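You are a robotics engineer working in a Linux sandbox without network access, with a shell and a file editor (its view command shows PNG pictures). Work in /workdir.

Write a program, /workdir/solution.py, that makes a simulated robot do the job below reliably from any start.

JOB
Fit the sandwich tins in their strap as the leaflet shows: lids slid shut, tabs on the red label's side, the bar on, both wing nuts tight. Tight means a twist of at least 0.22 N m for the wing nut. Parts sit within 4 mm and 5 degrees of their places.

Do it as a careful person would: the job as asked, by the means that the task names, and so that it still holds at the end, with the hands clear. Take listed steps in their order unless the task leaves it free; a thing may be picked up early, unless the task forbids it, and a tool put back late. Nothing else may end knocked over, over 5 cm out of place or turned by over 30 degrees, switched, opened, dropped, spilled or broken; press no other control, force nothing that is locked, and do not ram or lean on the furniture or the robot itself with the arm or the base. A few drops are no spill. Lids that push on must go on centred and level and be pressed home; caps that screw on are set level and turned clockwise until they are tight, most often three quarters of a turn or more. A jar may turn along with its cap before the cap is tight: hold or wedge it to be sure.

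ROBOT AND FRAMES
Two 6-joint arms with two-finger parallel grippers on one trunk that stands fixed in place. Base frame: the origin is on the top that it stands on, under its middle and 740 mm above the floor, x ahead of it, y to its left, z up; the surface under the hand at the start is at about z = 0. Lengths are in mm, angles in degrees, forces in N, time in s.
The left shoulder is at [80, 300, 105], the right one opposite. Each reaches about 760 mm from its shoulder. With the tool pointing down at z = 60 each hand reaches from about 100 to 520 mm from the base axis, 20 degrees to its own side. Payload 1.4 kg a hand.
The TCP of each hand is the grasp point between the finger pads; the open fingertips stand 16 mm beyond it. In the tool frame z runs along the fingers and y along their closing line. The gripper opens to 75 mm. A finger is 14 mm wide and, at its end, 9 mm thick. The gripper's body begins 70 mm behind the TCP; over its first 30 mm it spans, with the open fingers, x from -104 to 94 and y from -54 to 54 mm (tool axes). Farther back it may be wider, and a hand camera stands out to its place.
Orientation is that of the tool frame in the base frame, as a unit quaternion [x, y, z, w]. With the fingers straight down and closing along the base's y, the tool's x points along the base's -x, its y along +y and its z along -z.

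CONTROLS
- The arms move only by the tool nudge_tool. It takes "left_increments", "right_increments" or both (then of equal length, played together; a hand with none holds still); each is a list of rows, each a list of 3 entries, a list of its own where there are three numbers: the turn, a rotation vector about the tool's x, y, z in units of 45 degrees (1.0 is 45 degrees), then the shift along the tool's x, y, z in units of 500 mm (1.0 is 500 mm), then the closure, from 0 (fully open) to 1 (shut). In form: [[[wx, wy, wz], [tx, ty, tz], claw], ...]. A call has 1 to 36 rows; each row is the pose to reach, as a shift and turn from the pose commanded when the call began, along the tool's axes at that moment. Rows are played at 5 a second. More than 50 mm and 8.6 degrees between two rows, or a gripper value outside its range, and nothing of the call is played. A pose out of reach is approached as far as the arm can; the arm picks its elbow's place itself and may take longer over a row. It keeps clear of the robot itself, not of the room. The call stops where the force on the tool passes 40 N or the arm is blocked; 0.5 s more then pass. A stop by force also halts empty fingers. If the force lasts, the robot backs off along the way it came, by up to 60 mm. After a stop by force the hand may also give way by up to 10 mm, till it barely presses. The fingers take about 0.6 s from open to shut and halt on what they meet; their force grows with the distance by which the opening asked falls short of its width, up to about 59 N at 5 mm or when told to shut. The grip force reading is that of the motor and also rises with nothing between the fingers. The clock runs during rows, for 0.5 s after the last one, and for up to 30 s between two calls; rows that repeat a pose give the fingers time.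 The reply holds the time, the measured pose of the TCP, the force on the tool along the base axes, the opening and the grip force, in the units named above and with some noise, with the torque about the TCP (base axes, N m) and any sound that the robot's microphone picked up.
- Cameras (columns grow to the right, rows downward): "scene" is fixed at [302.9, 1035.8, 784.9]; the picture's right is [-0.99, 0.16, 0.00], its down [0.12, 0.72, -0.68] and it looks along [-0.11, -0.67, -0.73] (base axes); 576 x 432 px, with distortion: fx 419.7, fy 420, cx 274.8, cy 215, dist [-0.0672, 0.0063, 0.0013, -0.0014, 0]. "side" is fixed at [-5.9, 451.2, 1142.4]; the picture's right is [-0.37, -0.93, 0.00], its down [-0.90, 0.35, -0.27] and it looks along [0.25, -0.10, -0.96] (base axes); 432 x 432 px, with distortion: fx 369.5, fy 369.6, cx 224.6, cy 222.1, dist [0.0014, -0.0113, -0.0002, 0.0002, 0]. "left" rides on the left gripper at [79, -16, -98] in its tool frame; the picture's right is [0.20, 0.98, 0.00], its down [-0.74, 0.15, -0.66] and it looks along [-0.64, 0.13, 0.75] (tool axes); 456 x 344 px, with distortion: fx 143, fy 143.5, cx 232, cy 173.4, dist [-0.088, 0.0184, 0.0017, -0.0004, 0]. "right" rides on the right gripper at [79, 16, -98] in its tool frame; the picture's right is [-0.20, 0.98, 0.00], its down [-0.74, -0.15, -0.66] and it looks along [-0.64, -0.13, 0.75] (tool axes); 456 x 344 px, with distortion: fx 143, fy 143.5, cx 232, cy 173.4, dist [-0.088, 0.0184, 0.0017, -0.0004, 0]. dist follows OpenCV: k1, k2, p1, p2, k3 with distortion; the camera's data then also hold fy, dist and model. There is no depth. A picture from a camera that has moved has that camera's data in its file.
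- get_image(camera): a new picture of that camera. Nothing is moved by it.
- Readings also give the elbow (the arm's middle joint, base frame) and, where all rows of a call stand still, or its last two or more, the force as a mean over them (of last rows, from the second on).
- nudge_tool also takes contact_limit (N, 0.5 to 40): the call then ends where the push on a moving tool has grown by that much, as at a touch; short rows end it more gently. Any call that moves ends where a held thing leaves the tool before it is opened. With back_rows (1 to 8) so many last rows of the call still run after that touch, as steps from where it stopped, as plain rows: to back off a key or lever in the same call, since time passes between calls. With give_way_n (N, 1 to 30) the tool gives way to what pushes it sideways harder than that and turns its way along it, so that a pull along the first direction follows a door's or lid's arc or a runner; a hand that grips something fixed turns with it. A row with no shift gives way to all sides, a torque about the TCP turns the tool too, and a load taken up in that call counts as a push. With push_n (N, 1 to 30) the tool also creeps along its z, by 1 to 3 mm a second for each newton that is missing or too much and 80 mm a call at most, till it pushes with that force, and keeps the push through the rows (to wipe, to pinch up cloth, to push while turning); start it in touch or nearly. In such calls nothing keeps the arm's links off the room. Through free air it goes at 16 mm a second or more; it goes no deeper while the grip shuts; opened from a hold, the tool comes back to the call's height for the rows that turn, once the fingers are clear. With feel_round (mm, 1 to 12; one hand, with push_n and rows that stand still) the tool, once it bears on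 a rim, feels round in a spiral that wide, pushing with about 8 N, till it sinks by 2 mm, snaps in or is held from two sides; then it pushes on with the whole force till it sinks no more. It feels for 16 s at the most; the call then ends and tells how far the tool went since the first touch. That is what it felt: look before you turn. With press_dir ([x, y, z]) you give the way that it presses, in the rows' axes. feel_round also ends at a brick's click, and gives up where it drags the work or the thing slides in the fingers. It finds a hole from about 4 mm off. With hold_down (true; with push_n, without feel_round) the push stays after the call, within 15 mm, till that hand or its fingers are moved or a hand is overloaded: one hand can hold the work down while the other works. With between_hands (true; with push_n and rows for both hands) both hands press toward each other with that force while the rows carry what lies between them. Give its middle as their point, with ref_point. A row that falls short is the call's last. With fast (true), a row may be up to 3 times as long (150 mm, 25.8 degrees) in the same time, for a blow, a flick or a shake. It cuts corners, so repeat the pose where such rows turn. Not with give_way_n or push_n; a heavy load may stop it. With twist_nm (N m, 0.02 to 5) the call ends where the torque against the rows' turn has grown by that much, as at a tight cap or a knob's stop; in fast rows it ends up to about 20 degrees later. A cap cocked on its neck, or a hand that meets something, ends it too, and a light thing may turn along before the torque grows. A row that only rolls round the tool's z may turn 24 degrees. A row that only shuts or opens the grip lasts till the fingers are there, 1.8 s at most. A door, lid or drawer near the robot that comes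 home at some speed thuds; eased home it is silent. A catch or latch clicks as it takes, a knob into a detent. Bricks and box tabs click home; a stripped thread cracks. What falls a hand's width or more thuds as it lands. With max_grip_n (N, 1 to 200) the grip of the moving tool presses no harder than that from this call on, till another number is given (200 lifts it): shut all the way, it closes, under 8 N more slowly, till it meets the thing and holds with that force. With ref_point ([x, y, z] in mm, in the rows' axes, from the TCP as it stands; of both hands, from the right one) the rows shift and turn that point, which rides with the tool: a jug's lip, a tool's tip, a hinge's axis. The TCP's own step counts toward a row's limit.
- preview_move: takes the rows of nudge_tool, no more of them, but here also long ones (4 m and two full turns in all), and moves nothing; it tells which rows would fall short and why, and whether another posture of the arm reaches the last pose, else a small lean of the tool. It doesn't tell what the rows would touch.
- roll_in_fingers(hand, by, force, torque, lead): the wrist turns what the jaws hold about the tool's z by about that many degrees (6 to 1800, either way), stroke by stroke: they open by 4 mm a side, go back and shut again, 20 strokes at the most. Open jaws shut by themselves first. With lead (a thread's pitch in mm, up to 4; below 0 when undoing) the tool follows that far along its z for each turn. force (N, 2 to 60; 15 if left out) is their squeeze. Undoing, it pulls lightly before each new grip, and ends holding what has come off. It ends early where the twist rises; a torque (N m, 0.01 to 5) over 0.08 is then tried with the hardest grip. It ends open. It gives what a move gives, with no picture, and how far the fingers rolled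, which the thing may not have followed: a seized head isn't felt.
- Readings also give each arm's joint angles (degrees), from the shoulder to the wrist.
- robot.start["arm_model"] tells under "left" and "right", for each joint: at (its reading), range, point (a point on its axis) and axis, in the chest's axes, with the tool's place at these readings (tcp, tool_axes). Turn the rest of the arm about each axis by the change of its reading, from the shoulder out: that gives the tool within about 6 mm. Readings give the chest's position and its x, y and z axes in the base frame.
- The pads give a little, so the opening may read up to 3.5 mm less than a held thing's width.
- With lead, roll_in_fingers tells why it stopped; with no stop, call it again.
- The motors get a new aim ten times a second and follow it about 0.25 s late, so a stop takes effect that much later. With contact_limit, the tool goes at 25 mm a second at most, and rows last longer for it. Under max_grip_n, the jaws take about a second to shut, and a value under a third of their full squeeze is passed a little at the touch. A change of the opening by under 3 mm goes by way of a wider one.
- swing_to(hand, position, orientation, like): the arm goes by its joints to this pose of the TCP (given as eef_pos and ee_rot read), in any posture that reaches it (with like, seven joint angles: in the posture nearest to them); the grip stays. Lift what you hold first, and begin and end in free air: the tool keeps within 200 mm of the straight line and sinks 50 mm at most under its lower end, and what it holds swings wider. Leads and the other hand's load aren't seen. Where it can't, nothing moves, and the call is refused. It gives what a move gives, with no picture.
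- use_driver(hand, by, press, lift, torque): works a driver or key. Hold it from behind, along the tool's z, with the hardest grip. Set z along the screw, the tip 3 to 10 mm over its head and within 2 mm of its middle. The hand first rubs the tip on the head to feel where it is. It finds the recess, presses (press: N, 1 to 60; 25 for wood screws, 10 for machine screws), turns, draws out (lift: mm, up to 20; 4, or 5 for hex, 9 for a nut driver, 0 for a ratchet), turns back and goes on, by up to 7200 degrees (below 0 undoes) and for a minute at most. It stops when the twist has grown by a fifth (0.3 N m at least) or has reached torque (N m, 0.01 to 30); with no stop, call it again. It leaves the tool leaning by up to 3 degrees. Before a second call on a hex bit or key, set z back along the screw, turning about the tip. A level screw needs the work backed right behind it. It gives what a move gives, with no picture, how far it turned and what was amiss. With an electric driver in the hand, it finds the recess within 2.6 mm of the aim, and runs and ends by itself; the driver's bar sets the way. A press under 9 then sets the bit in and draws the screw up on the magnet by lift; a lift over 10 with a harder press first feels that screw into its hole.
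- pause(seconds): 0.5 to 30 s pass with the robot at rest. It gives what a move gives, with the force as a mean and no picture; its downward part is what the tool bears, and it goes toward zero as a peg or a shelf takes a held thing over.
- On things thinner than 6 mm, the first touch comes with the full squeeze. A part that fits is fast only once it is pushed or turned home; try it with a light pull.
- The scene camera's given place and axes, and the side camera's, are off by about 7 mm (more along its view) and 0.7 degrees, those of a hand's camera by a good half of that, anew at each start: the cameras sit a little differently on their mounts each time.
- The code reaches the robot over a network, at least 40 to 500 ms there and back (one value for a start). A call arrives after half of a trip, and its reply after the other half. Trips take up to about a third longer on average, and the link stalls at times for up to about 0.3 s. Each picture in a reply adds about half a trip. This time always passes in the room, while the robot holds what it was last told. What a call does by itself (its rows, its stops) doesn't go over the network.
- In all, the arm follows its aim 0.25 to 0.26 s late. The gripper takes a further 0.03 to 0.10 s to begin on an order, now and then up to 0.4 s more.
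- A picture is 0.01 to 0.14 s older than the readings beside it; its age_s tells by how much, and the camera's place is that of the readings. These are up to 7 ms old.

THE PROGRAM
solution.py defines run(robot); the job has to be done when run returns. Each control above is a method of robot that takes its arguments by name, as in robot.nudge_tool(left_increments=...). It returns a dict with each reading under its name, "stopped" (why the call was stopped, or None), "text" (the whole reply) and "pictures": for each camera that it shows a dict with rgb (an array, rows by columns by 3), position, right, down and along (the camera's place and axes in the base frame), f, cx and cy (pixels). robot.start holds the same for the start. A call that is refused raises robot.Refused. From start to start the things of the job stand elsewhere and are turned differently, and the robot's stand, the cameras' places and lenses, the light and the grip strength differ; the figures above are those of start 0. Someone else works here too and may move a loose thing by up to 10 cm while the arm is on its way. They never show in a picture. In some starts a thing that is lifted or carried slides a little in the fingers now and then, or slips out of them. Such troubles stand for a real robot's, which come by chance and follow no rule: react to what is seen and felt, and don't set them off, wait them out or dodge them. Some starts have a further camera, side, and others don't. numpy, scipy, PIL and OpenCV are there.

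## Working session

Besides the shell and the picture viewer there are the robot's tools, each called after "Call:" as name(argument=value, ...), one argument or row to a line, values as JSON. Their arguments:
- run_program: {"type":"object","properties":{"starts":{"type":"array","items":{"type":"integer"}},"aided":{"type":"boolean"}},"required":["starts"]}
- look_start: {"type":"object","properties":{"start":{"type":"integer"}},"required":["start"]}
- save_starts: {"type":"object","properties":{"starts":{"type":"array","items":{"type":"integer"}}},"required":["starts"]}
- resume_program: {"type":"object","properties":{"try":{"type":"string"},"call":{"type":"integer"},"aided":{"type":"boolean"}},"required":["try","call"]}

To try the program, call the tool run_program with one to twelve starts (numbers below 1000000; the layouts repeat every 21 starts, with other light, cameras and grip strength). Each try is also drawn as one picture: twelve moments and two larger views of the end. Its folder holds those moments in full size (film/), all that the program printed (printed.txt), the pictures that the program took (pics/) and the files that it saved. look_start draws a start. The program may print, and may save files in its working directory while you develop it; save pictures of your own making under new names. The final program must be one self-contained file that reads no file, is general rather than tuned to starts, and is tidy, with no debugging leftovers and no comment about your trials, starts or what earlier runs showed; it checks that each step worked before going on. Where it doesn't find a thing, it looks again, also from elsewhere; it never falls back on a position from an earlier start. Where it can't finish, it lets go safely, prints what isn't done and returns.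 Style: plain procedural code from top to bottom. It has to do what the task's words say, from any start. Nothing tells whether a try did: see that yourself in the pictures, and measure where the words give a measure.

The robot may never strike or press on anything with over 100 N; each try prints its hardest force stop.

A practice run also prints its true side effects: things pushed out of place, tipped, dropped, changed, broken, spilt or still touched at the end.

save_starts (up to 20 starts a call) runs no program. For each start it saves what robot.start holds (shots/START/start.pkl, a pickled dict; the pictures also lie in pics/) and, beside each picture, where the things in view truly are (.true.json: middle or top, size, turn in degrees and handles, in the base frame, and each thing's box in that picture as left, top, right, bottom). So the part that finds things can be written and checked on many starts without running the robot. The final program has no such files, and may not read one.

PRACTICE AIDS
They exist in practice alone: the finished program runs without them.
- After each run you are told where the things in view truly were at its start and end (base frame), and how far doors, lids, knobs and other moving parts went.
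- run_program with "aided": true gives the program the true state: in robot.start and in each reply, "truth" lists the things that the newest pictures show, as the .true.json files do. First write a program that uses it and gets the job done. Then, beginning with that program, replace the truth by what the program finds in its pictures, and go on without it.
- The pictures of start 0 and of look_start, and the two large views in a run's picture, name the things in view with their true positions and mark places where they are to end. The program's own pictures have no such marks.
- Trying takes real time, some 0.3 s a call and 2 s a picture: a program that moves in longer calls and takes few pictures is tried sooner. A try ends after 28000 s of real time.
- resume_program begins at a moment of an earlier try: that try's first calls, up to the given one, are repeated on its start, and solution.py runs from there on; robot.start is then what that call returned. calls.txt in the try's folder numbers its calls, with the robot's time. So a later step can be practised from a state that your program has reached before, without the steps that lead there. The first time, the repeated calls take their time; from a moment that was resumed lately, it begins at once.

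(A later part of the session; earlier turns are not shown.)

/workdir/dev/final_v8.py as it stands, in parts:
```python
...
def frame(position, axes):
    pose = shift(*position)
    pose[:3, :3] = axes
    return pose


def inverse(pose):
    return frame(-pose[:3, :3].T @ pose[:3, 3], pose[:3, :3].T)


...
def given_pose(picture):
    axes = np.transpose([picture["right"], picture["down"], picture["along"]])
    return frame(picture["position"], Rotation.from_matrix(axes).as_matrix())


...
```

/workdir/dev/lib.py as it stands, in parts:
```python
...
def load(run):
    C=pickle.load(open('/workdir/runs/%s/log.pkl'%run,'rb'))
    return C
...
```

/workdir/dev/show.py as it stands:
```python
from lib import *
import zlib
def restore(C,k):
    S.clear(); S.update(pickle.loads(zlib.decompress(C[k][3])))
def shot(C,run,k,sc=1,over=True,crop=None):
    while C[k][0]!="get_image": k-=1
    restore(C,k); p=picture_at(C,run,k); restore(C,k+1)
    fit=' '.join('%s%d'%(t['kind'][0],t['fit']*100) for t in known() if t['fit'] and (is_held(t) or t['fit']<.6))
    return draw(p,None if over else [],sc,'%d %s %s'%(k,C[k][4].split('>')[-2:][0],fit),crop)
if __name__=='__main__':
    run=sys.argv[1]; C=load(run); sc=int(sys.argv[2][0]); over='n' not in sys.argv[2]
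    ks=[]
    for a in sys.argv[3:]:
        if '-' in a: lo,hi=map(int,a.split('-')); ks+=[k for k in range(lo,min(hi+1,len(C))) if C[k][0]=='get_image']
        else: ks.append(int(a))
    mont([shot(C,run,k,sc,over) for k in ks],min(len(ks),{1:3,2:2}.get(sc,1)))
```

Call:
run_program(
  starts=[195,196,197,199,205,206,208,209,210,211,212,213],
)

```text
start 195: the program ran to its end; ended at 1132 s after 644 calls; force stops 0; side effects: none; picture: runs/051_start195/film.png
truly, at the start (base frame, mm): tin strap middle [315.0, 288.0, 39.0], turned -84.0 degrees; sandwich tin middle [285.0, 545.0, 24.0], turned -92.0 degrees; sliding lid middle [189.0, -1.0, 13.0], turned -100.0 degrees; sandwich tin middle [249.0, 657.0, 24.0], turned -70.0 degrees; sliding lid middle [212.0, -123.0, 13.0], turned -82.0 degrees; sandwich tin middle [419.0, 553.0, 24.0], turned -89.0 degrees; sliding lid middle [374.0, -3.0, 13.0], turned -92.0 degrees; sandwich tin middle [384.0, 677.0, 24.0], turned -97.0 degrees; sliding lid middle [443.0, -99.0, 13.0], turned -66.0 degrees; locking bar middle [438.0, 249.0, 18.0], turned -92.0 degrees; wing nut middle [118.0, 455.0, 11.0], turned -129.0 degrees; wing nut middle [115.0, 157.0, 11.0], turned -50.0 degrees; bar rest middle [438.0, 249.0, 7.0], turned -92.0 degrees; tin strap leaflet middle [588.0, 339.0, 133.0], turned -92.0 degrees
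truly, at the end (base frame, mm): tin strap middle [315.0, 288.0, 39.0], turned -84.0 degrees; sandwich tin middle [328.0, 166.0, 27.0], turned -84.0 degrees; sliding lid middle [327.0, 167.0, 58.0], turned -84.0 degrees; sandwich tin middle [320.0, 248.0, 27.0], turned -84.0 degrees; sliding lid middle [310.0, 328.0, 58.0], turned -84.0 degrees; sandwich tin middle [311.0, 328.0, 27.0], turned -84.0 degrees; sliding lid middle [319.0, 248.0, 58.0], turned -84.0 degrees; sandwich tin middle [303.0, 410.0, 27.0], turned -84.0 degrees; sliding lid middle [301.0, 409.0, 58.0], turned -84.0 degrees; locking bar middle [315.0, 288.0, 57.0], turned -84.0 degrees; wing nut middle [296.0, 467.0, 72.0], turned 90.0 degrees; wing nut middle [334.0, 109.0, 72.0], turned -160.0 degrees

start 196: the program ran to its end; ended at 1250 s after 696 calls; force stops 0; side effects: none; picture: runs/051_start196/film.png
truly, at the start (base frame, mm): tin strap middle [308.0, 270.0, 39.0], turned -90.0 degrees; sandwich tin middle [266.0, 551.0, 24.0], turned -97.0 degrees; sliding lid middle [207.0, -4.0, 13.0], turned -82.0 degrees; sandwich tin middle [200.0, 642.0, 24.0], turned -106.0 degrees; sliding lid middle [189.0, -114.0, 13.0], turned -55.0 degrees; sandwich tin middle [437.0, 554.0, 24.0], turned -87.0 degrees; sliding lid middle [358.0, 15.0, 13.0], turned -83.0 degrees; sandwich tin middle [421.0, 682.0, 24.0], turned -97.0 degrees; sliding lid middle [315.0, -117.0, 13.0], turned -91.0 degrees; locking bar middle [427.0, 272.0, 18.0], turned -90.0 degrees; wing nut middle [171.0, 424.0, 11.0], turned -78.0 degrees; wing nut middle [218.0, 167.0, 11.0], turned -33.0 degrees; bar rest middle [427.0, 272.0, 7.0], turned -90.0 degrees; tin strap leaflet middle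 [588.0, 286.0, 133.0], turned -85.0 degrees
truly, at the end (base frame, mm): tin strap middle [307.0, 270.0, 39.0], turned -90.0 degrees; sandwich tin middle [307.0, 147.0, 27.0], turned -90.0 degrees; sliding lid middle [306.0, 147.0, 58.0], turned -90.0 degrees; sandwich tin middle [307.0, 230.0, 27.0], turned 90.0 degrees; sliding lid middle [307.0, 310.0, 58.0], turned -90.0 degrees; sandwich tin middle [307.0, 310.0, 27.0], turned -90.0 degrees; sliding lid middle [306.0, 229.0, 58.0], turned -90.0 degrees; sandwich tin middle [307.0, 392.0, 27.0], turned 90.0 degrees; sliding lid middle [307.0, 392.0, 58.0], turned -90.0 degrees; locking bar middle [307.0, 271.0, 57.0], turned -90.0 degrees; wing nut middle [307.0, 450.0, 72.0], turned -96.0 degrees; wing nut middle [307.0, 90.0, 72.0], turned 12.0 degrees; bar rest middle [427.0, 272.0, 7.0], turned -90.0 degrees

start 197: the program ran to its end; ended at 1255 s after 657 calls; force stops 0; side effects: none; picture: runs/051_start197/film.png
truly, at the start (base frame, mm): tin strap middle [335.0, 278.0, 39.0], turned -90.0 degrees; sandwich tin middle [265.0, 528.0, 24.0], turned -91.0 degrees; sliding lid middle [209.0, -9.0, 13.0], turned -85.0 degrees; sandwich tin middle [279.0, 644.0, 24.0], turned -73.0 degrees; sliding lid middle [230.0, -137.0, 13.0], turned -66.0 degrees; sandwich tin middle [396.0, 540.0, 24.0], turned -87.0 degrees; sliding lid middle [495.0, 6.0, 13.0], turned -96.0 degrees; sandwich tin middle [477.0, 642.0, 24.0], turned -72.0 degrees; sliding lid middle [388.0, -136.0, 13.0], turned -77.0 degrees; locking bar middle [450.0, 282.0, 18.0], turned -92.0 degrees; wing nut middle [192.0, 385.0, 11.0], turned -140.0 degrees; wing nut middle [167.0, 61.0, 11.0], turned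 -57.0 degrees; bar rest middle [450.0, 282.0, 7.0], turned -92.0 degrees; tin strap leaflet middle [603.0, 295.0, 133.0], turned -93.0 degrees
truly, at the end (base frame, mm): tin strap middle [335.0, 278.0, 39.0], turned -90.0 degrees; sandwich tin middle [335.0, 155.0, 27.0], turned -90.0 degrees; sliding lid middle [335.0, 156.0, 58.0], turned -90.0 degrees; sandwich tin middle [336.0, 237.0, 27.0], turned -90.0 degrees; sliding lid middle [335.0, 237.0, 58.0], turned -90.0 degrees; sandwich tin middle [336.0, 319.0, 27.0], turned -90.0 degrees; sliding lid middle [335.0, 318.0, 58.0], turned -90.0 degrees; sandwich tin middle [335.0, 400.0, 27.0], turned -89.0 degrees; sliding lid middle [334.0, 400.0, 58.0], turned -89.0 degrees; locking bar middle [335.0, 278.0, 57.0], turned -90.0 degrees; wing nut middle [335.0, 458.0, 72.0], turned 86.0 degrees

start 199: the program ran to its end; ended at 1520 s after 691 calls; force stops 0; side effects: none; picture: runs/051_start199/film.png
truly, at the start (base frame, mm): tin strap middle [299.0, 281.0, 39.0], turned -91.0 degrees; sandwich tin middle [217.0, 545.0, 24.0], turned -90.0 degrees; sliding lid middle [179.0, -2.0, 13.0], turned -90.0 degrees; sandwich tin middle [265.0, 656.0, 24.0], turned -100.0 degrees; sliding lid middle [180.0, -123.0, 13.0], turned -84.0 degrees; sandwich tin middle [348.0, 523.0, 24.0], turned -94.0 degrees; sliding lid middle [411.0, 0.0, 13.0], turned -84.0 degrees; sandwich tin middle [476.0, 631.0, 24.0], turned -92.0 degrees; sliding lid middle [385.0, -137.0, 13.0], turned -85.0 degrees; locking bar middle [420.0, 260.0, 18.0], turned -87.0 degrees; wing nut middle [158.0, 386.0, 11.0], turned -117.0 degrees; wing nut middle [173.0, 186.0, 11.0], turned -79.0 degrees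; bar rest middle [420.0, 260.0, 7.0], turned -87.0 degrees; tin strap leaflet middle [583.0, 359.0, 133.0], turned -87.0 degrees
truly, at the end (base frame, mm): tin strap middle [299.0, 281.0, 39.0], turned -91.0 degrees; sandwich tin middle [297.0, 159.0, 27.0], turned -91.0 degrees; sliding lid middle [296.0, 159.0, 58.0], turned -91.0 degrees; sandwich tin middle [300.0, 321.0, 27.0], turned 89.0 degrees; sliding lid middle [296.0, 241.0, 58.0], turned -92.0 degrees; sandwich tin middle [299.0, 241.0, 27.0], turned -91.0 degrees; sliding lid middle [299.0, 320.0, 58.0], turned -92.0 degrees; sandwich tin middle [302.0, 404.0, 27.0], turned -91.0 degrees; sliding lid middle [302.0, 404.0, 58.0], turned -91.0 degrees; locking bar middle [299.0, 280.0, 57.0], turned -92.0 degrees; wing nut middle [303.0, 461.0, 72.0], turned -97.0 degrees; wing nut middle [294.0, 101.0, 72.0], turned -164.0 degrees

start 205: the program ran to its end; ended at 1435 s after 687 calls; force stops 0; side effects: none; picture: runs/051_start205/film.png
truly, at the start (base frame, mm): tin strap middle [315.0, 262.0, 39.0], turned -86.0 degrees; sandwich tin middle [196.0, 535.0, 24.0], turned -97.0 degrees; sliding lid middle [223.0, 0.0, 13.0], turned -78.0 degrees; sandwich tin middle [214.0, 647.0, 24.0], turned -121.0 degrees; sliding lid middle [163.0, -107.0, 13.0], turned -105.0 degrees; sandwich tin middle [423.0, 514.0, 24.0], turned -85.0 degrees; sliding lid middle [379.0, 3.0, 13.0], turned -75.0 degrees; sandwich tin middle [526.0, 617.0, 24.0], turned -51.0 degrees; sliding lid middle [360.0, -138.0, 13.0], turned -112.0 degrees; locking bar middle [440.0, 275.0, 18.0], turned -99.0 degrees; wing nut middle [181.0, 437.0, 11.0], turned -87.0 degrees; wing nut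 middle [140.0, 103.0, 11.0], turned -37.0 degrees; bar rest middle [440.0, 275.0, 7.0], turned -99.0 degrees; tin strap leaflet middle [618.0, 310.0, 133.0], turned -92.0 degrees
truly, at the end (base frame, mm): tin strap middle [315.0, 262.0, 39.0], turned -86.0 degrees; sandwich tin middle [323.0, 140.0, 27.0], turned 94.0 degrees; sliding lid middle [323.0, 141.0, 58.0], turned -86.0 degrees; sandwich tin middle [318.0, 222.0, 27.0], turned 94.0 degrees; sliding lid middle [317.0, 221.0, 58.0], turned -86.0 degrees; sandwich tin middle [313.0, 302.0, 27.0], turned -86.0 degrees; sliding lid middle [312.0, 301.0, 58.0], turned -86.0 degrees; sandwich tin middle [308.0, 384.0, 27.0], turned -86.0 degrees; sliding lid middle [307.0, 383.0, 58.0], turned -86.0 degrees; locking bar middle [315.0, 261.0, 57.0], turned -86.0 degrees; wing nut middle [303.0, 441.0, 72.0], turned -96.0 degrees; wing nut middle [326.0, 82.0, 72.0], turned -163.0 degrees; bar rest middle [440.0, 275.0, 7.0], turned -99.0 degrees

start 206: the program ran to its end; ended at 1160 s after 647 calls; force stops 0; side effects: none; picture: runs/051_start206/film.png
truly, at the start (base frame, mm): tin strap middle [307.0, 272.0, 39.0], turned -94.0 degrees; sandwich tin middle [245.0, 546.0, 24.0], turned -98.0 degrees; sliding lid middle [214.0, 4.0, 13.0], turned -101.0 degrees; sandwich tin middle [268.0, 656.0, 24.0], turned -106.0 degrees; sliding lid middle [237.0, -129.0, 13.0], turned -79.0 degrees; sandwich tin middle [369.0, 529.0, 24.0], turned -90.0 degrees; sliding lid middle [458.0, -6.0, 13.0], turned -84.0 degrees; sandwich tin middle [536.0, 624.0, 24.0], turned -113.0 degrees; sliding lid middle [484.0, -104.0, 13.0], turned -92.0 degrees; locking bar middle [422.0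, 250.0, 18.0], turned -89.0 degrees; wing nut middle [160.0, 492.0, 11.0], turned -104.0 degrees; wing nut middle [87.0, 137.0, 11.0], turned -58.0 degrees; bar rest middle [422.0, 250.0, 7.0], turned -89.0 degrees; tin strap leaflet middle [581.0, 292.0, 133.0], turned -88.0 degrees
truly, at the end (base frame, mm): tin strap middle [307.0, 272.0, 39.0], turned -94.0 degrees; sandwich tin middle [298.0, 150.0, 27.0], turned -94.0 degrees; sliding lid middle [297.0, 151.0, 58.0], turned -94.0 degrees; sandwich tin middle [311.0, 312.0, 27.0], turned 86.0 degrees; sliding lid middle [303.0, 231.0, 58.0], turned -95.0 degrees; sandwich tin middle [304.0, 231.0, 27.0], turned -95.0 degrees; sliding lid middle [310.0, 312.0, 58.0], turned -94.0 degrees; sandwich tin middle [317.0, 394.0, 27.0], turned -94.0 degrees; sliding lid middle [316.0, 393.0, 58.0], turned -94.0 degrees; locking bar middle [306.0, 273.0, 57.0], turned -94.0 degrees; wing nut middle [320.0, 451.0, 72.0], turned -96.0 degrees; wing nut middle [293.0, 92.0, 72.0], turned -166.0 degrees

start 208: the program ran to its end; ended at 1427 s after 775 calls; force stops 0; side effects: none; picture: runs/051_start208/film.png
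truly, at the start (base frame, mm): tin strap middle [293.0, 263.0, 39.0], turned -91.0 degrees; sandwich tin middle [212.0, 542.0, 24.0], turned -88.0 degrees; sliding lid middle [233.0, 1.0, 13.0], turned -102.0 degrees; sandwich tin middle [218.0, 675.0, 24.0], turned -116.0 degrees; sliding lid middle [212.0, -135.0, 13.0], turned -88.0 degrees; sandwich tin middle [344.0, 534.0, 24.0], turned -69.0 degrees; sliding lid middle [475.0, 8.0, 13.0], turned -92.0 degrees; sandwich tin middle [384.0, 649.0, 24.0], turned -59.0 degrees; sliding lid middle [494.0, -105.0, 13.0], turned -93.0 degrees; locking bar middle [404.0, 270.0, 18.0], turned -93.0 degrees; wing nut middle [173.0, 453.0, 11.0], turned -120.0 degrees; wing nut middle [146.0, 209.0, 11.0], turned -65.0 degrees; bar rest middle [404.0, 270.0, 7.0], turned -93.0 degrees; tin strap leaflet middle [581.0, 297.0, 133.0], turned -92.0 degrees
truly, at the end (base frame, mm): tin strap middle [292.0, 264.0, 39.0], turned -91.0 degrees; sandwich tin middle [291.0, 141.0, 27.0], turned -91.0 degrees; sliding lid middle [290.0, 141.0, 58.0], turned -91.0 degrees; sandwich tin middle [293.0, 303.0, 27.0], turned 89.0 degrees; sliding lid middle [291.0, 222.0, 58.0], turned -91.0 degrees; sandwich tin middle [292.0, 222.0, 27.0], turned -91.0 degrees; sliding lid middle [293.0, 303.0, 58.0], turned -91.0 degrees; sandwich tin middle [294.0, 386.0, 27.0], turned -91.0 degrees; sliding lid middle [294.0, 385.0, 58.0], turned -91.0 degrees; locking bar middle [292.0, 263.0, 57.0], turned -91.0 degrees; wing nut middle [294.0, 444.0, 72.0], turned 86.0 degrees; wing nut middle [289.0, 84.0, 72.0], turned 168.0 degrees; bar rest middle [404.0, 270.0, 7.0], turned -93.0 degrees

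start 209: the program ran to its end; ended at 1576 s after 842 calls; force stops 0; side effects: none; picture: runs/051_start209/film.png
truly, at the start (base frame, mm): tin strap middle [291.0, 279.0, 39.0], turned -91.0 degrees; sandwich tin middle [260.0, 537.0, 24.0], turned -76.0 degrees; sliding lid middle [213.0, 5.0, 13.0], turned -90.0 degrees; sandwich tin middle [242.0, 658.0, 24.0], turned -88.0 degrees; sliding lid middle [222.0, -122.0, 13.0], turned -120.0 degrees; sandwich tin middle [426.0, 542.0, 24.0], turned -90.0 degrees; sliding lid middle [390.0, 21.0, 13.0], turned -109.0 degrees; sandwich tin middle [389.0, 661.0, 24.0], turned -60.0 degrees; sliding lid middle [416.0, -120.0, 13.0], turned -78.0 degrees; locking bar middle [403.0, 275.0, 18.0], turned -97.0 degrees; wing nut middle [182.0, 353.0, 11.0], turned -133.0 degrees; wing nut middle [126.0, 101.0, 11.0], turned -66.0 degrees; bar rest middle [403.0, 275.0, 7.0], turned -97.0 degrees; tin strap leaflet middle [611.0, 356.0, 133.0], turned -85.0 degrees
truly, at the end (base frame, mm): tin strap middle [290.0, 279.0, 39.0], turned -91.0 degrees; sandwich tin middle [290.0, 157.0, 27.0], turned -91.0 degrees; sliding lid middle [289.0, 157.0, 58.0], turned -91.0 degrees; sandwich tin middle [291.0, 239.0, 27.0], turned -91.0 degrees; sliding lid middle [289.0, 319.0, 58.0], turned -91.0 degrees; sandwich tin middle [292.0, 319.0, 27.0], turned -91.0 degrees; sliding lid middle [290.0, 238.0, 58.0], turned -91.0 degrees; sandwich tin middle [293.0, 401.0, 27.0], turned -91.0 degrees; sliding lid middle [292.0, 401.0, 58.0], turned -90.0 degrees; locking bar middle [291.0, 279.0, 57.0], turned -91.0 degrees; wing nut middle [293.0, 459.0, 72.0], turned -90.0 degrees; wing nut middle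 [288.0, 99.0, 72.0], turned 15.0 degrees; bar rest middle [403.0, 275.0, 7.0], turned -97.0 degrees

start 210: the program ran to its end; ended at 1619 s after 737 calls; force stops 0; side effects: none; picture: runs/051_start210/film.png
truly, at the start (base frame, mm): tin strap middle [315.0, 256.0, 39.0], turned -84.0 degrees; sandwich tin middle [217.0, 550.0, 24.0], turned -91.0 degrees; sliding lid middle [263.0, 6.0, 13.0], turned -95.0 degrees; sandwich tin middle [259.0, 664.0, 24.0], turned -88.0 degrees; sliding lid middle [259.0, -138.0, 13.0], turned -100.0 degrees; sandwich tin middle [374.0, 536.0, 24.0], turned -79.0 degrees; sliding lid middle [412.0, 3.0, 13.0], turned -88.0 degrees; sandwich tin middle [428.0, 678.0, 24.0], turned -72.0 degrees; sliding lid middle [457.0, -115.0, 13.0], turned -83.0 degrees; locking bar middle [433.0, 278.0, 18.0], turned -90.0 degrees; wing nut middle [171.0, 406.0, 11.0], turned -79.0 degrees; wing nut middle [191.0, 194.0, 11.0], turned -88.0 degrees; bar rest middle [433.0, 278.0, 7.0], turned -90.0 degrees; tin strap leaflet middle [586.0, 267.0, 133.0], turned -87.0 degrees
truly, at the end (base frame, mm): tin strap middle [315.0, 256.0, 39.0], turned -83.0 degrees; sandwich tin middle [330.0, 134.0, 27.0], turned -83.0 degrees; sliding lid middle [329.0, 133.0, 58.0], turned -83.0 degrees; sandwich tin middle [311.0, 296.0, 27.0], turned -83.0 degrees; sliding lid middle [310.0, 296.0, 58.0], turned -83.0 degrees; sandwich tin middle [320.0, 216.0, 27.0], turned -83.0 degrees; sliding lid middle [319.0, 217.0, 58.0], turned -83.0 degrees; sandwich tin middle [301.0, 377.0, 27.0], turned -83.0 degrees; sliding lid middle [300.0, 377.0, 58.0], turned -83.0 degrees; locking bar middle [315.0, 256.0,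 57.0], turned -83.0 degrees; wing nut middle [294.0, 435.0, 72.0], turned -98.0 degrees; wing nut middle [336.0, 77.0, 72.0], turned -167.0 degrees

start 211: the program ran to its end; ended at 1212 s after 676 calls; force stops 0; side effects: none; picture: runs/051_start211/film.png
truly, at the start (base frame, mm): tin strap middle [312.0, 268.0, 39.0], turned -90.0 degrees; sandwich tin middle [277.0, 539.0, 24.0], turned -92.0 degrees; sliding lid middle [229.0, 12.0, 13.0], turned -89.0 degrees; sandwich tin middle [176.0, 666.0, 24.0], turned -104.0 degrees; sliding lid middle [248.0, -133.0, 13.0], turned -56.0 degrees; sandwich tin middle [440.0, 543.0, 24.0], turned -81.0 degrees; sliding lid middle [372.0, -5.0, 13.0], turned -83.0 degrees; sandwich tin middle [332.0, 682.0, 24.0], turned -94.0 degrees; sliding lid middle [416.0, -110.0, 13.0], turned -79.0 degrees; locking bar middle [440.0, 276.0, 18.0], turned -95.0 degrees; wing nut middle [125.0, 403.0, 11.0], turned -87.0 degrees; wing nut middle [161.0, 198.0, 11.0], turned -34.0 degrees; bar rest middle [440.0, 276.0, 7.0], turned -95.0 degrees; tin strap leaflet middle [605.0, 258.0, 133.0], turned -85.0 degrees
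truly, at the end (base frame, mm): tin strap middle [311.0, 267.0, 39.0], turned -90.0 degrees; sandwich tin middle [312.0, 144.0, 27.0], turned -90.0 degrees; sliding lid middle [311.0, 143.0, 58.0], turned -90.0 degrees; sandwich tin middle [312.0, 227.0, 27.0], turned 90.0 degrees; sliding lid middle [311.0, 307.0, 58.0], turned -91.0 degrees; sandwich tin middle [312.0, 307.0, 27.0], turned -90.0 degrees; sliding lid middle [311.0, 228.0, 58.0], turned -90.0 degrees; sandwich tin middle [313.0, 389.0, 27.0], turned -90.0 degrees; sliding lid middle [312.0, 389.0, 58.0], turned -90.0 degrees; locking bar middle [311.0, 267.0, 57.0], turned -90.0 degrees; wing nut middle [312.0, 447.0, 72.0], turned -93.0 degrees; wing nut middle [310.0, 87.0, 72.0], turned 24.0 degrees; bar rest middle [440.0, 276.0, 7.0], turned -95.0 degrees

start 212: the program ran to its end; ended at 1332 s after 713 calls; force stops 0; side effects: none; picture: runs/051_start212/film.png
truly, at the start (base frame, mm): tin strap middle [313.0, 270.0, 39.0], turned -90.0 degrees; sandwich tin middle [264.0, 535.0, 24.0], turned -73.0 degrees; sliding lid middle [224.0, -5.0, 13.0], turned -93.0 degrees; sandwich tin middle [160.0, 652.0, 24.0], turned -99.0 degrees; sliding lid middle [172.0, -108.0, 13.0], turned -97.0 degrees; sandwich tin middle [415.0, 523.0, 24.0], turned -91.0 degrees; sliding lid middle [381.0, 4.0, 13.0], turned -95.0 degrees; sandwich tin middle [457.0, 652.0, 24.0], turned -78.0 degrees; sliding lid middle [473.0, -100.0, 13.0], turned -120.0 degrees; locking bar middle [441.0, 275.0, 18.0], turned -95.0 degrees; wing nut middle [136.0, 343.0, 11.0], turned -89.0 degrees; wing nut middle [119.0, 85.0, 11.0], turned -59.0 degrees; bar rest middle [441.0, 275.0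, 7.0], turned -95.0 degrees; tin strap leaflet middle [608.0, 264.0, 133.0], turned -91.0 degrees
truly, at the end (base frame, mm): tin strap middle [311.0, 270.0, 39.0], turned -90.0 degrees; sandwich tin middle [312.0, 148.0, 27.0], turned -90.0 degrees; sliding lid middle [311.0, 149.0, 58.0], turned -90.0 degrees; sandwich tin middle [312.0, 230.0, 27.0], turned 90.0 degrees; sliding lid middle [311.0, 230.0, 58.0], turned -89.0 degrees; sandwich tin middle [312.0, 310.0, 27.0], turned -90.0 degrees; sliding lid middle [311.0, 310.0, 58.0], turned -90.0 degrees; sandwich tin middle [312.0, 392.0, 27.0], turned -90.0 degrees; sliding lid middle [311.0, 392.0, 58.0], turned -90.0 degrees; locking bar middle [311.0, 271.0, 57.0], turned -90.0 degrees; wing nut middle [311.0, 450.0, 72.0], turned -92.0 degrees; wing nut middle [311.0, 90.0, 72.0], turned 23.0 degrees

start 213: the program ran to its end; ended at 1118 s after 613 calls; force stops 0; side effects: none; picture: runs/051_start213/film.png
truly, at the start (base frame, mm): tin strap middle [317.0, 259.0, 39.0], turned -95.0 degrees; sandwich tin middle [280.0, 541.0, 24.0], turned -93.0 degrees; sliding lid middle [221.0, -7.0, 13.0], turned -96.0 degrees; sandwich tin middle [249.0, 632.0, 24.0], turned -108.0 degrees; sliding lid middle [218.0, -121.0, 13.0], turned -64.0 degrees; sandwich tin middle [484.0, 516.0, 24.0], turned -119.0 degrees; sliding lid middle [375.0, -7.0, 13.0], turned -95.0 degrees; sandwich tin middle [442.0, 647.0, 24.0], turned -112.0 degrees; sliding lid middle [352.0, -146.0, 13.0], turned -83.0 degrees; locking bar middle [430.0, 253.0, 18.0], turned -88.0 degrees; wing nut middle [212.0, 385.0, 11.0], turned -131.0 degrees; wing nut middle [90.0, 119.0, 11.0], turned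 -34.0 degrees; bar rest middle [430.0, 253.0, 7.0], turned -88.0 degrees; tin strap leaflet middle [576.0, 170.0, 133.0], turned -91.0 degrees
truly, at the end (base frame, mm): tin strap middle [315.0, 259.0, 39.0], turned -95.0 degrees; sandwich tin middle [306.0, 137.0, 27.0], turned -95.0 degrees; sliding lid middle [305.0, 137.0, 58.0], turned -95.0 degrees; sandwich tin middle [313.0, 217.0, 27.0], turned 85.0 degrees; sliding lid middle [318.0, 298.0, 58.0], turned -94.0 degrees; sandwich tin middle [319.0, 299.0, 27.0], turned -95.0 degrees; sliding lid middle [312.0, 216.0, 58.0], turned -95.0 degrees; sandwich tin middle [326.0, 380.0, 27.0], turned 86.0 degrees; sliding lid middle [325.0, 380.0, 58.0], turned -94.0 degrees; locking bar middle [316.0, 259.0, 57.0], turned -94.0 degrees; wing nut middle [330.0, 438.0, 72.0], turned 81.0 degrees; wing nut middle [301.0, 79.0, 72.0], turned 13.0 degrees
```

```bash
cd /workdir; for d in runs/051_*; do echo "$d: $(wc -c < $d/printed.txt) $(head -c 200 $d/printed.txt)"; done; ls runs/051_start197 runs/051_start197/film; tail -5 runs/051_start197/calls.txt | cut -c1-250
```

```text
runs/051_start195: 0 
runs/051_start196: 0 
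runs/051_start197: 0 
runs/051_start199: 0 
runs/051_start205: 0 
runs/051_start206: 0 
runs/051_start208: 0 
runs/051_start209: 0 
runs/051_start210: 0 
runs/051_start211: 0 
runs/051_start212: 0 
runs/051_start213: 0 
runs/051_start197:
calls.txt
film
film.png
pics
printed.txt
solution.py

runs/051_start197/film:
00_0s.png
01_65s.png
02_99s.png
03_147s.png
04_208s.png
05_299s.png
06_418s.png
07_584s.png
08_808s.png
09_952s.png
10_1114s.png
11_1255s.png
653 1247.7 s nudge_tool
654 1249.0 s nudge_tool
655 1249.2 s get_image
656 1251.2 s nudge_tool
657 1255.0 s nudge_tool
```

View /workdir/runs/051_start197/film.png

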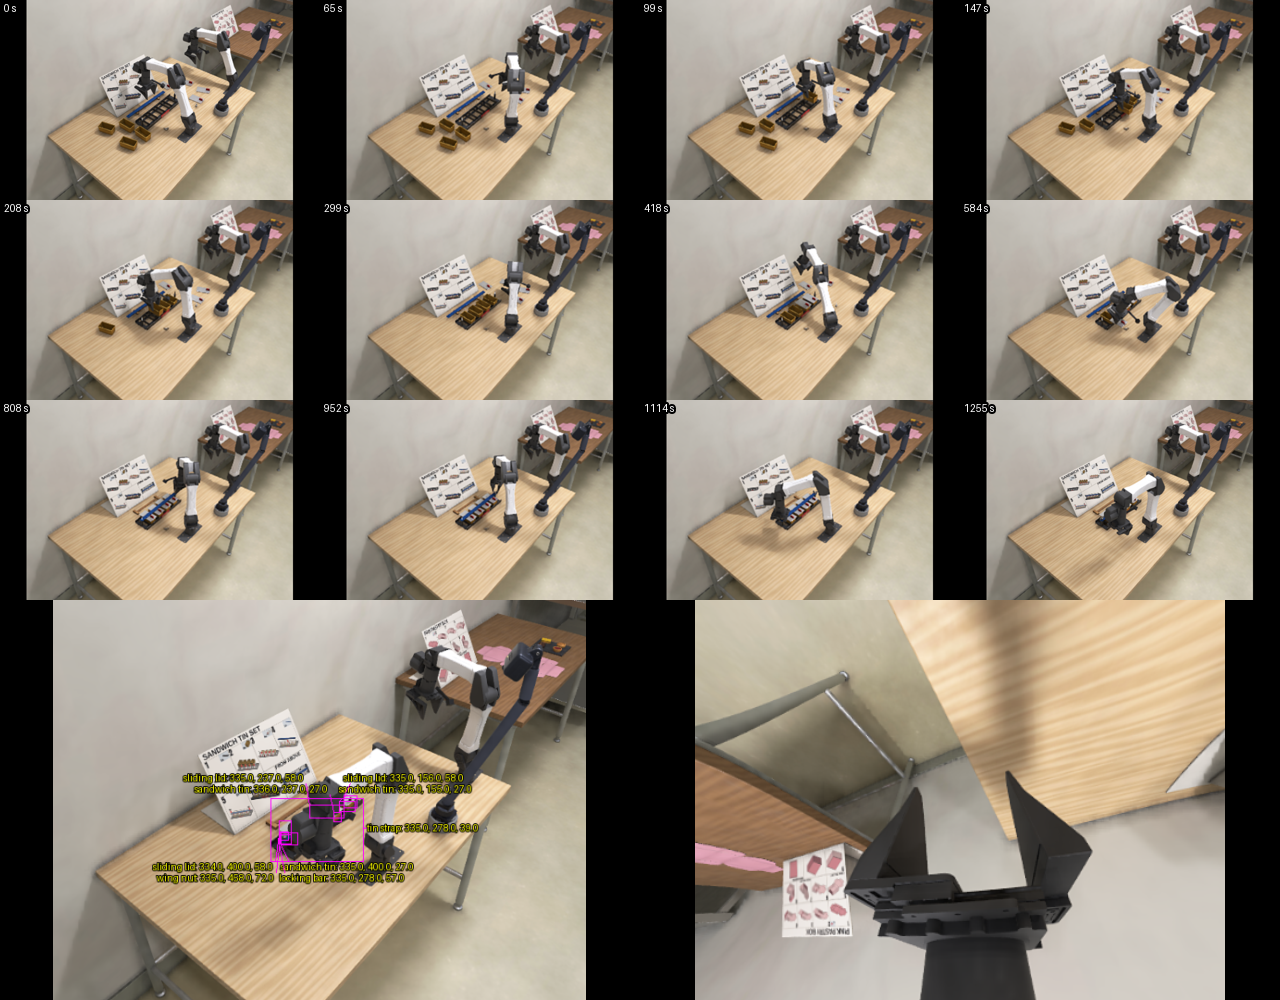

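```bash
cd /workdir; ls runs/051_start197/pics | grep png | tail -45 | tr '\n' ' '; echo; awk '$2>930 && $2<1080' runs/051_start197/calls.txt | cut -c1-120 | tr '\n' ';' | cut -c1-2500; cat dev/calls.py; head -c 600 runs/051_start197/calls.txt
```

```text
488_left.png 490_left.png 492_left.png 494_left.png 496_left.png 498_left.png 501_left.png 508_left.png 514_left.png 520_left.png 527_left.png 533_left.png 540_left.png 546_left.png 553_left.png 559_left.png 565_left.png 572_left.png 578_left.png 593_left.png 598_left.png 601_left.png 603_left.png 605_left.png 608_left.png 610_left.png 612_left.png 614_left.png 616_left.png 618_left.png 620_left.png 624_left.png 630_left.png 636_left.png 643_left.png 649_left.png 655_left.png 662_left.png 668_left.png 674_left.png 680_left.png 687_left.png 693_left.png 699_left.png 711_left.png 
527 931.2 s nudge_tool;528 931.4 s get_image;529 932.9 s nudge_tool;530 934.6 s nudge_tool;531 940.2 s nudge_tool;532 941.7 s nudge_tool;533 943.2 s nudge_tool;534 944.7 s nudge_tool;535 946.2 s nudge_tool;536 947.7 s nudge_tool;537 949.1 s nudge_tool;538 950.6 s nudge_tool;539 952.1 s nudge_tool;540 953.8 s nudge_tool;541 955.1 s nudge_tool;542 955.2 s get_image;543 955.9 s preview_move;544 957.4 s nudge_tool;545 966.0 s nudge_tool;546 967.1 s nudge_tool;547 967.2 s get_image;548 972.0 s nudge_tool;549 973.3 s nudge_tool;550 973.5 s get_image;551 975.2 s nudge_tool;552 975.4 s get_image;553 976.9 s nudge_tool;554 977.1 s get_image;555 979.2 s nudge_tool;556 980.3 s nudge_tool;557 980.5 s get_image;558 985.0 s nudge_tool;559 985.1 s get_image;560 988.6 s nudge_tool;561 988.8 s get_image;562 992.3 s nudge_tool;563 992.5 s get_image;564 994.1 s nudge_tool;565 994.3 s get_image;566 996.2 s nudge_tool;567 996.3 s get_image;568 999.0 s nudge_tool;569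 999.1 s get_image;570 1001.5 s nudge_tool;571 1002.5 s nudge_tool;572 1002.7 s get_image;573 1004.2 s nudge_tool;574 1005.9 s nudge_tool;575 1009.6 s nudge_tool;576 1011.3 s nudge_tool;577 1018.2 s nudge_tool;578 1018.4 s get_image;579 1020.1 s nudge_tool;580 1021.8 s nudge_tool;581 1028.5 s nudge_tool;582 1030.2 s nudge_tool;583 1037.1 s nudge_tool;584 1037.3 s get_image;585 1039.1 s nudge_tool;586 1040.7 s nudge_tool;587 1047.8 s nudge_tool;588 1049.4 s nudge_tool;589 1056.2 s nudge_tool;590 1056.3 s get_image;591 1058.1 s nudge_tool;592 1059.8 s nudge_tool;593 1066.5 s nudge_tool;594 1068.2 s nudge_tool;595 1075.1 s nudge_tool;596 1075.3 s get_image;597 1077.0 s nudge_tool;598 1078.7 s nudge_tool;
from show import *
run=sys.argv[1]; C=load(run); lo,hi=int(sys.argv[2]),int(sys.argv[3])
for k in range(lo,min(hi+1,len(C)-1)):
    n,kw,r,st,wh=C[k]; wh='>'.join(wh.split('>')[-3:])
    if n=='get_image':
        restore(C,k+1); print(k,'PIC',wh,' '.join('%s%d'%(t['kind'][0],t['fit']*100) for t in known() if t['fit'] is not None))
    else:
        print(k,wh,len(kw.get('left_increments',[])),{a:b for a,b in kw.items() if 'incre' not in a} or '',r['left_eef_pos'],'F',r['left_wrist_force'],'Tz',r['left_wrist_torque'][2],'w',r['left_grip_width'],(r['stopped'] or '')[:60])
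1 1.6 s nudge_tool
2 4.7 s nudge_tool
3 6.6 s nudge_tool
4 6.8 s get_image
5 8.8 s nudge_tool
6 8.9 s get_image
7 12.4 s nudge_tool
8 12.6 s get_image
9 14.6 s nudge_tool
10 14.8 s get_image
11 16.6 s nudge_tool
12 16.7 s get_image
13 18.5 s nudge_tool
14 18.7 s get_image
15 20.7 s nudge_tool
16 20.9 s get_image
17 24.3 s nudge_tool
18 24.5 s get_image
19 26.3 s nudge_tool
20 26.4 s get_image
21 28.5 s nudge_tool
22 28.6 s get_image
23 30.6 s nudge_tool
24 30.8 s get_image
25 32.6 s nudge_tool
26 32.8 s get_image
27 64.5 s nudge_tool
28 70.8 s nudge_tool
29 71.0 s get_image
30 72.4 s nudge_too
```

```bash
cd /workdir; python -c "
import cv2,numpy as np
im=[cv2.resize(cv2.imread('runs/051_start197/pics/%d_left.png'%k),None,fx=1.5,fy=1.5,interpolation=cv2.INTER_CUBIC) for k in (501,578,593,711)]
cv2.imwrite('view/b.png',np.vstack([np.hstack(im[:2]),np.hstack(im[2:])]))"
```

```text
(no output)
```

View /workdir/view/b.png

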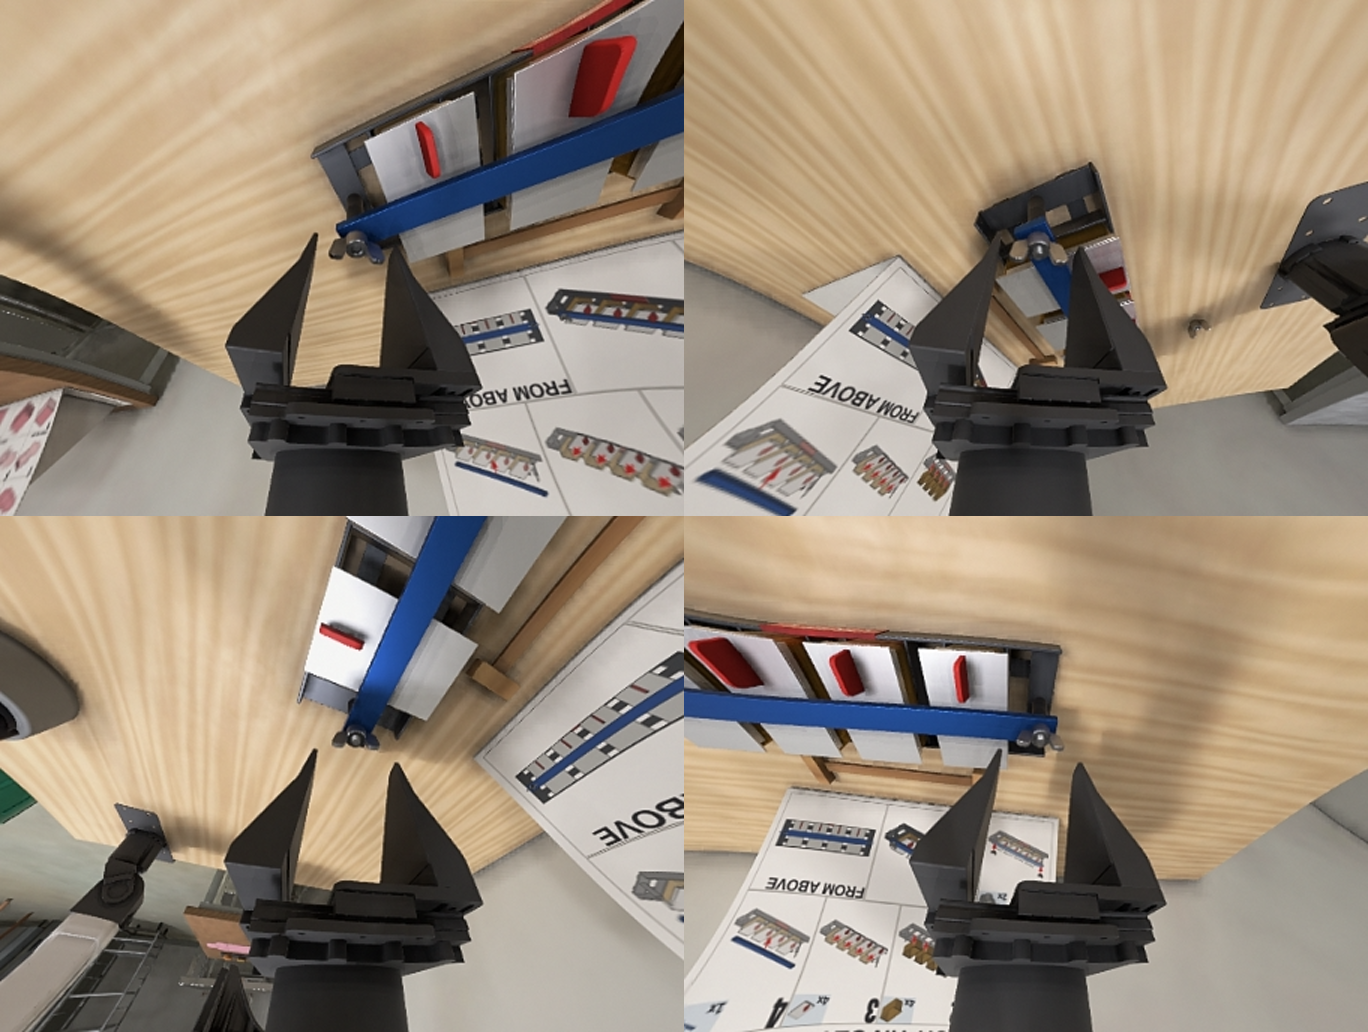

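```bash
cd /workdir; ls runs/051_start197/pics | head -8; cat runs/051_start197/pics/593_left.json | tr -d '\n ' | cut -c1-700; echo; grep -v -c "nudge_tool$\|get_image$\|preview_move$" runs/051_start*/calls.txt; ls runs/051_start197/pics | grep -c png; grep -c get_image runs/051_start197/calls.txt; cat dev/show.py | head -60
```

```text
000_left.json
000_left.png
000_right.json
000_right.png
000_scene.json
000_scene.png
000_side.json
000_side.png
{"position":[306.8,174.7,211.8],"right":[0.9306,0.3637,-0.0418],"down":[0.296,-0.6803,0.6705],"along":[0.2154,-0.6364,-0.7408],"f":143.0,"cx":232.0,"cy":173.4,"fy":143.5,"dist":[-0.088,0.0184,0.0017,-0.0004,0],"model":"radial","age_s":0.044}

runs/051_start195/calls.txt:0
runs/051_start196/calls.txt:0
runs/051_start197/calls.txt:0
runs/051_start199/calls.txt:0
runs/051_start205/calls.txt:0
runs/051_start206/calls.txt:0
runs/051_start208/calls.txt:0
runs/051_start209/calls.txt:0
runs/051_start210/calls.txt:0
runs/051_start211/calls.txt:0
runs/051_start212/calls.txt:0
runs/051_start213/calls.txt:0
241
237
from lib import *
import zlib
def restore(C,k):
    S.clear(); S.update(pickle.loads(zlib.decompress(C[k][3])))
def shot(C,run,k,sc=1,over=True,crop=None):
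    while C[k][0]!="get_image": k-=1
    restore(C,k); p=picture_at(C,run,k); restore(C,k+1)
    fit=' '.join('%s%d'%(t['kind'][0],t['fit']*100) for t in known() if t['fit'] and (is_held(t) or t['fit']<.6))
    return draw(p,None if over else [],sc,'%d %s %s'%(k,C[k][4].split('>')[-2:][0],fit),crop)
if __name__=='__main__':
    run=sys.argv[1]; C=load(run); sc=int(sys.argv[2][0]); over='n' not in sys.argv[2]
    ks=[]
    for a in sys.argv[3:]:
        if '-' in a: lo,hi=map(int,a.split('-')); ks+=[k for k in range(lo,min(hi+1,len(C))) if C[k][0]=='get_image']
        else: ks.append(int(a))
    mont([shot(C,run,k,sc,over) for k in ks],min(len(ks),{1:3,2:2}.get(sc,1)))
```

```bash
cd /workdir/dev; cat > ev.py <<'E'
# events in a clean run, from the camera poses of its pictures
import sys,glob,json,re,numpy as np
sys.path.insert(0,'/workdir/dev')
import final_v8 as F
def tools(run):
    d='/workdir/runs/'+run+'/pics/'
    ks=sorted(int(re.search(r'(\d+)_left',f).group(1)) for f in glob.glob(d+'*_left.json'))
    r=np.array([[.20,.98,0],[-.74,.15,-.66],[-.64,.13,.75]]).T
    m=F.frame([79,-16,-98],F.Rotation.from_matrix(r).as_matrix())
    return [(k,F.given_pose(json.load(open(d+'%03d_left.json'%k)))@F.inverse(m)) for k in ks]
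if __name__=='__main__':
  for run in sorted(glob.glob('/workdir/runs/'+sys.argv[1])):
    run=run.split('/')[-1]; T=tools(run)
    hi=[k for k,p in T[13:] if p[2,3]>150]
    g=[]
    for k in hi:
        if g and k-g[-1][-1]<4: g[-1].append(k)
        else: g.append([k])
    # visits: transitions between the strap zone and table level
    low=[(k,p) for k,p in T[13:] if p[2,3]<50 ]
    v=[]
    for k,p in low:
        if v and k-v[-1][1]<22 and np.linalg.norm(p[:2,3]-v[-1][2])<25: v[-1][1]=k; v[-1][2]=p[:2,3]
        else: v.append([k,k,p[:2,3]])
    print(run,len(T),'high',[(a[0],len(a)) for a in g])
E
python ev.py "051_*"
```

```text
051_start195 219 high []
051_start196 234 high []
051_start197 238 high []
051_start199 245 high []
051_start205 220 high []
051_start206 220 high []
051_start208 242 high []
051_start209 257 high []
051_start210 248 high []
051_start211 226 high []
051_start212 233 high []
051_start213 214 high []
```

```bash
cd /workdir/dev; python ev.py "050_*"; cat > ev2.py <<'E'
from ev import *
for run in sorted(glob.glob('/workdir/runs/'+sys.argv[1])):
    run=run.split('/')[-1]; T=tools(run)
    v=[]
    for k,p in T[13:]:
        if v and np.linalg.norm(p[:2,3]-v[-1][2])<45: v[-1][1]+=1; v[-1][3]=min(v[-1][3],p[2,3])
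        else: v.append([k,1,p[:2,3],p[2,3]])
    print(run,' '.join('%d:%d(%d,%d,%d)'%(k,n,*xy,z) for k,n,xy,z in v if n>3))
E
python ev2.py "051_*"
```

```text
050_start189 236 high []
050_start190 238 high [(83, 3)]
050_start191 236 high []
050_start192 219 high []
050_start193 223 high []
050_start194 253 high []
050_start198 236 high []
050_start201 264 high [(173, 3), (189, 3), (600, 3), (647, 3)]
050_start202 284 high []
050_start203 248 high []
050_start204 270 high []
050_start207 249 high []
051_start195 36:5(282,542,47) 60:6(333,169,47) 77:5(248,654,50) 100:5(324,251,48) 114:5(420,552,45) 132:6(314,328,46) 147:5(387,677,47) 167:5(303,410,46) 183:5(210,-1,19) 198:6(255,161,61) 224:5(391,-1,17) 241:7(220,209,60) 271:5(231,-118,20) 292:7(232,324,61) 338:6(408,-112,31) 365:5(359,-21,17) 386:6(228,379,62) 415:5(440,249,21) 430:6(315,291,60) 445:5(122,159,21) 464:20(337,112,80) 577:5(113,449,20) 594:19(294,465,79)
051_start196 36:5(268,559,47) 61:7(307,144,46) 82:5(196,648,52) 105:5(307,225,45) 119:6(436,560,50) 139:8(331,322,51) 160:7(419,685,52) 184:12(285,391,44) 216:5(215,-4,18) 231:7(227,143,61) 260:5(370,11,17) 280:6(216,211,60) 305:5(193,-112,21) 324:6(229,270,60) 360:5(338,-129,22) 383:7(245,395,64) 412:5(425,267,25) 424:8(344,268,64) 456:5(206,147,18) 468:8(182,81,21) 494:19(320,65,82) 613:5(161,429,18) 625:8(205,485,21) 650:18(308,454,83)
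051_start197 36:5(266,528,44) 61:7(335,154,47) 80:5(281,647,47) 103:7(336,235,49) 122:6(395,543,44) 144:7(318,323,46) 162:13(477,646,44) 201:7(338,400,47) 218:5(222,-6,18) 233:7(258,154,61) 259:5(242,-128,19) 279:7(257,238,61) 293:4(339,237,61) 308:5(519,1,18) 329:6(277,275,64) 342:5(320,317,63) 360:6(380,-139,18) 385:8(277,389,64) 402:4(327,400,63) 412:5(242,398,64) 423:6(289,399,63) 443:5(450,279,25) 455:8(373,281,65) 475:5(163,59,23) 492:18(335,96,81) 598:5(190,383,22) 614:18(338,458,82)
051_start199 37:5(221,543,44) 59:7(279,172,46) 79:5(354,525,44) 102:8(297,239,48) 127:5(216,656,47) 148:5(300,318,44) 163:5(449,633,47) 182:7(276,400,46) 205:5(196,2,19) 220:9(220,159,61) 251:5(194,-115,21) 270:7(219,242,61) 300:5(427,1,19) 316:7(210,21,18) 343:5(221,318,60) 372:7(407,-135,18) 399:9(259,400,62) 419:5(324,401,62) 437:7(424,262,23) 456:6(301,277,66) 473:13(168,188,19) 514:21(302,89,82) 623:5(156,380,18) 641:21(307,459,83)
051_start205 39:5(197,546,46) 64:5(322,137,47) 78:5(214,654,48) 102:5(319,221,45) 116:5(424,519,46) 134:7(313,301,48) 152:8(527,624,44) 178:6(309,387,47) 194:5(236,1,19) 210:7(251,131,61) 238:5(177,-113,21) 257:5(242,214,60) 281:5(396,5,18) 302:6(235,297,61) 390:5(369,-147,24) 404:7(272,-90,20) 436:8(230,377,61) 468:5(444,277,23) 483:7(317,261,62) 501:5(141,98,22) 518:19(327,81,82) 624:5(175,438,21) 641:19(303,441,80)
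051_start206 36:5(245,548,47) 57:8(274,181,48) 79:7(371,530,43) 104:6(290,252,48) 120:5(265,663,45) 140:5(310,310,46) 155:5(538,626,48) 175:5(318,394,52) 190:5(228,0,17) 205:5(187,166,48) 231:5(253,-125,19) 246:6(226,239,60) 288:5(467,-8,19) 302:8(340,-52,18) 334:7(233,279,60) 365:5(472,-106,22) 388:8(236,408,63) 404:5(302,394,63) 423:5(425,250,24) 435:8(346,266,64) 456:5(89,133,21) 475:18(294,88,80) 581:5(152,493,23) 598:18(323,454,79)
051_start208 36:5(213,543,47) 61:6(293,138,47) 78:7(345,536,43) 103:6(292,221,46) 120:6(218,679,49) 144:5(295,303,61) 158:13(385,654,46) 197:6(342,399,46) 214:5(247,-2,20) 230:5(171,142,51) 255:5(226,-135,24) 275:7(216,224,61) 376:5(479,7,20) 391:8(338,-47,20) 422:7(228,287,60) 437:4(301,301,60) 468:5(497,-108,23) 483:8(343,-41,21) 516:8(223,366,61) 550:5(404,270,24) 563:8(331,263,64) 586:5(145,206,23) 604:20(287,84,82) 715:5(167,456,22) 730:19(311,464,80)
051_start209 38:5(261,543,47) 63:12(285,149,47) 96:7(236,670,47) 124:5(291,236,51) 138:5(424,549,48) 156:7(313,328,49) 174:8(387,674,47) 209:7(324,533,46) 237:5(293,404,48) 252:5(223,-2,17) 267:7(175,158,48) 298:5(401,11,17) 317:7(213,235,61) 349:5(241,-150,19) 370:8(240,301,61) 511:5(403,-131,22) 525:7(330,-50,18) 559:6(211,406,62) 587:7(405,270,23) 603:7(329,276,65) 624:5(120,87,24) 641:20(285,90,83) 759:5(176,353,20) 774:8(179,509,22) 798:20(315,476,84)
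051_start210 42:5(175,504,44) 67:5(332,140,54) 81:6(382,527,47) 107:6(324,217,50) 123:6(264,654,44) 145:8(312,294,48) 167:5(435,671,43) 187:6(306,374,47) 202:5(285,15,21) 217:5(218,118,66) 243:6(424,11,16) 265:13(217,208,60) 309:5(301,-133,20) 331:11(247,289,60) 395:7(474,-107,14) 414:7(347,-22,17) 446:8(228,362,62) 478:5(430,274,24) 491:8(353,262,63) 512:5(187,197,20) 531:20(336,86,80) 656:5(175,389,17) 668:8(212,454,21) 693:19(299,428,81)
051_start211 36:5(271,546,47) 60:7(311,139,46) 81:5(169,670,50) 104:6(313,224,47) 120:5(443,551,47) 140:7(283,326,49) 158:7(330,691,47) 182:6(315,394,51) 204:5(253,9,22) 220:8(246,142,65) 237:4(295,140,65) 250:5(390,-7,18) 269:6(236,226,60) 294:5(257,-131,23) 316:6(236,309,60) 329:4(318,308,60) 345:7(437,-116,25) 363:6(240,396,64) 375:4(290,392,64) 396:5(440,273,22) 410:6(312,268,62) 427:6(160,189,22) 449:20(314,82,81) 586:5(113,411,17) 601:7(169,522,21) 623:21(341,479,81)
051_start212 36:5(263,535,47) 61:5(315,148,49) 76:5(161,657,50) 99:6(313,228,46) 115:6(418,524,45) 137:6(277,325,45) 153:7(459,655,45) 175:8(340,402,45) 196:5(240,-4,19) 211:6(214,145,62) 242:5(189,-107,22) 261:6(233,228,60) 286:5(395,1,18) 308:6(237,314,61) 354:5(476,-106,21) 368:7(402,16,18) 402:6(237,393,61) 430:5(444,271,24) 445:7(314,271,63) 465:5(123,88,25) 482:21(324,74,81) 628:5(137,359,28) 642:7(205,508,21) 665:20(316,449,83)
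051_start213 36:5(275,546,47) 60:7(307,130,47) 80:5(239,637,47) 103:5(314,214,46) 117:5(485,518,47) 137:6(325,300,48) 153:5(443,654,48) 172:6(328,381,46) 188:5(232,-10,16) 201:7(230,140,61) 229:5(388,-14,16) 248:7(237,224,60) 276:5(226,-122,19) 295:5(237,264,59) 326:5(373,-158,23) 350:7(275,386,66) 364:4(347,380,66) 381:5(432,250,25) 393:8(354,255,64) 417:5(91,112,24) 436:20(299,76,80) 545:5(205,388,21) 562:19(331,441,82)
```

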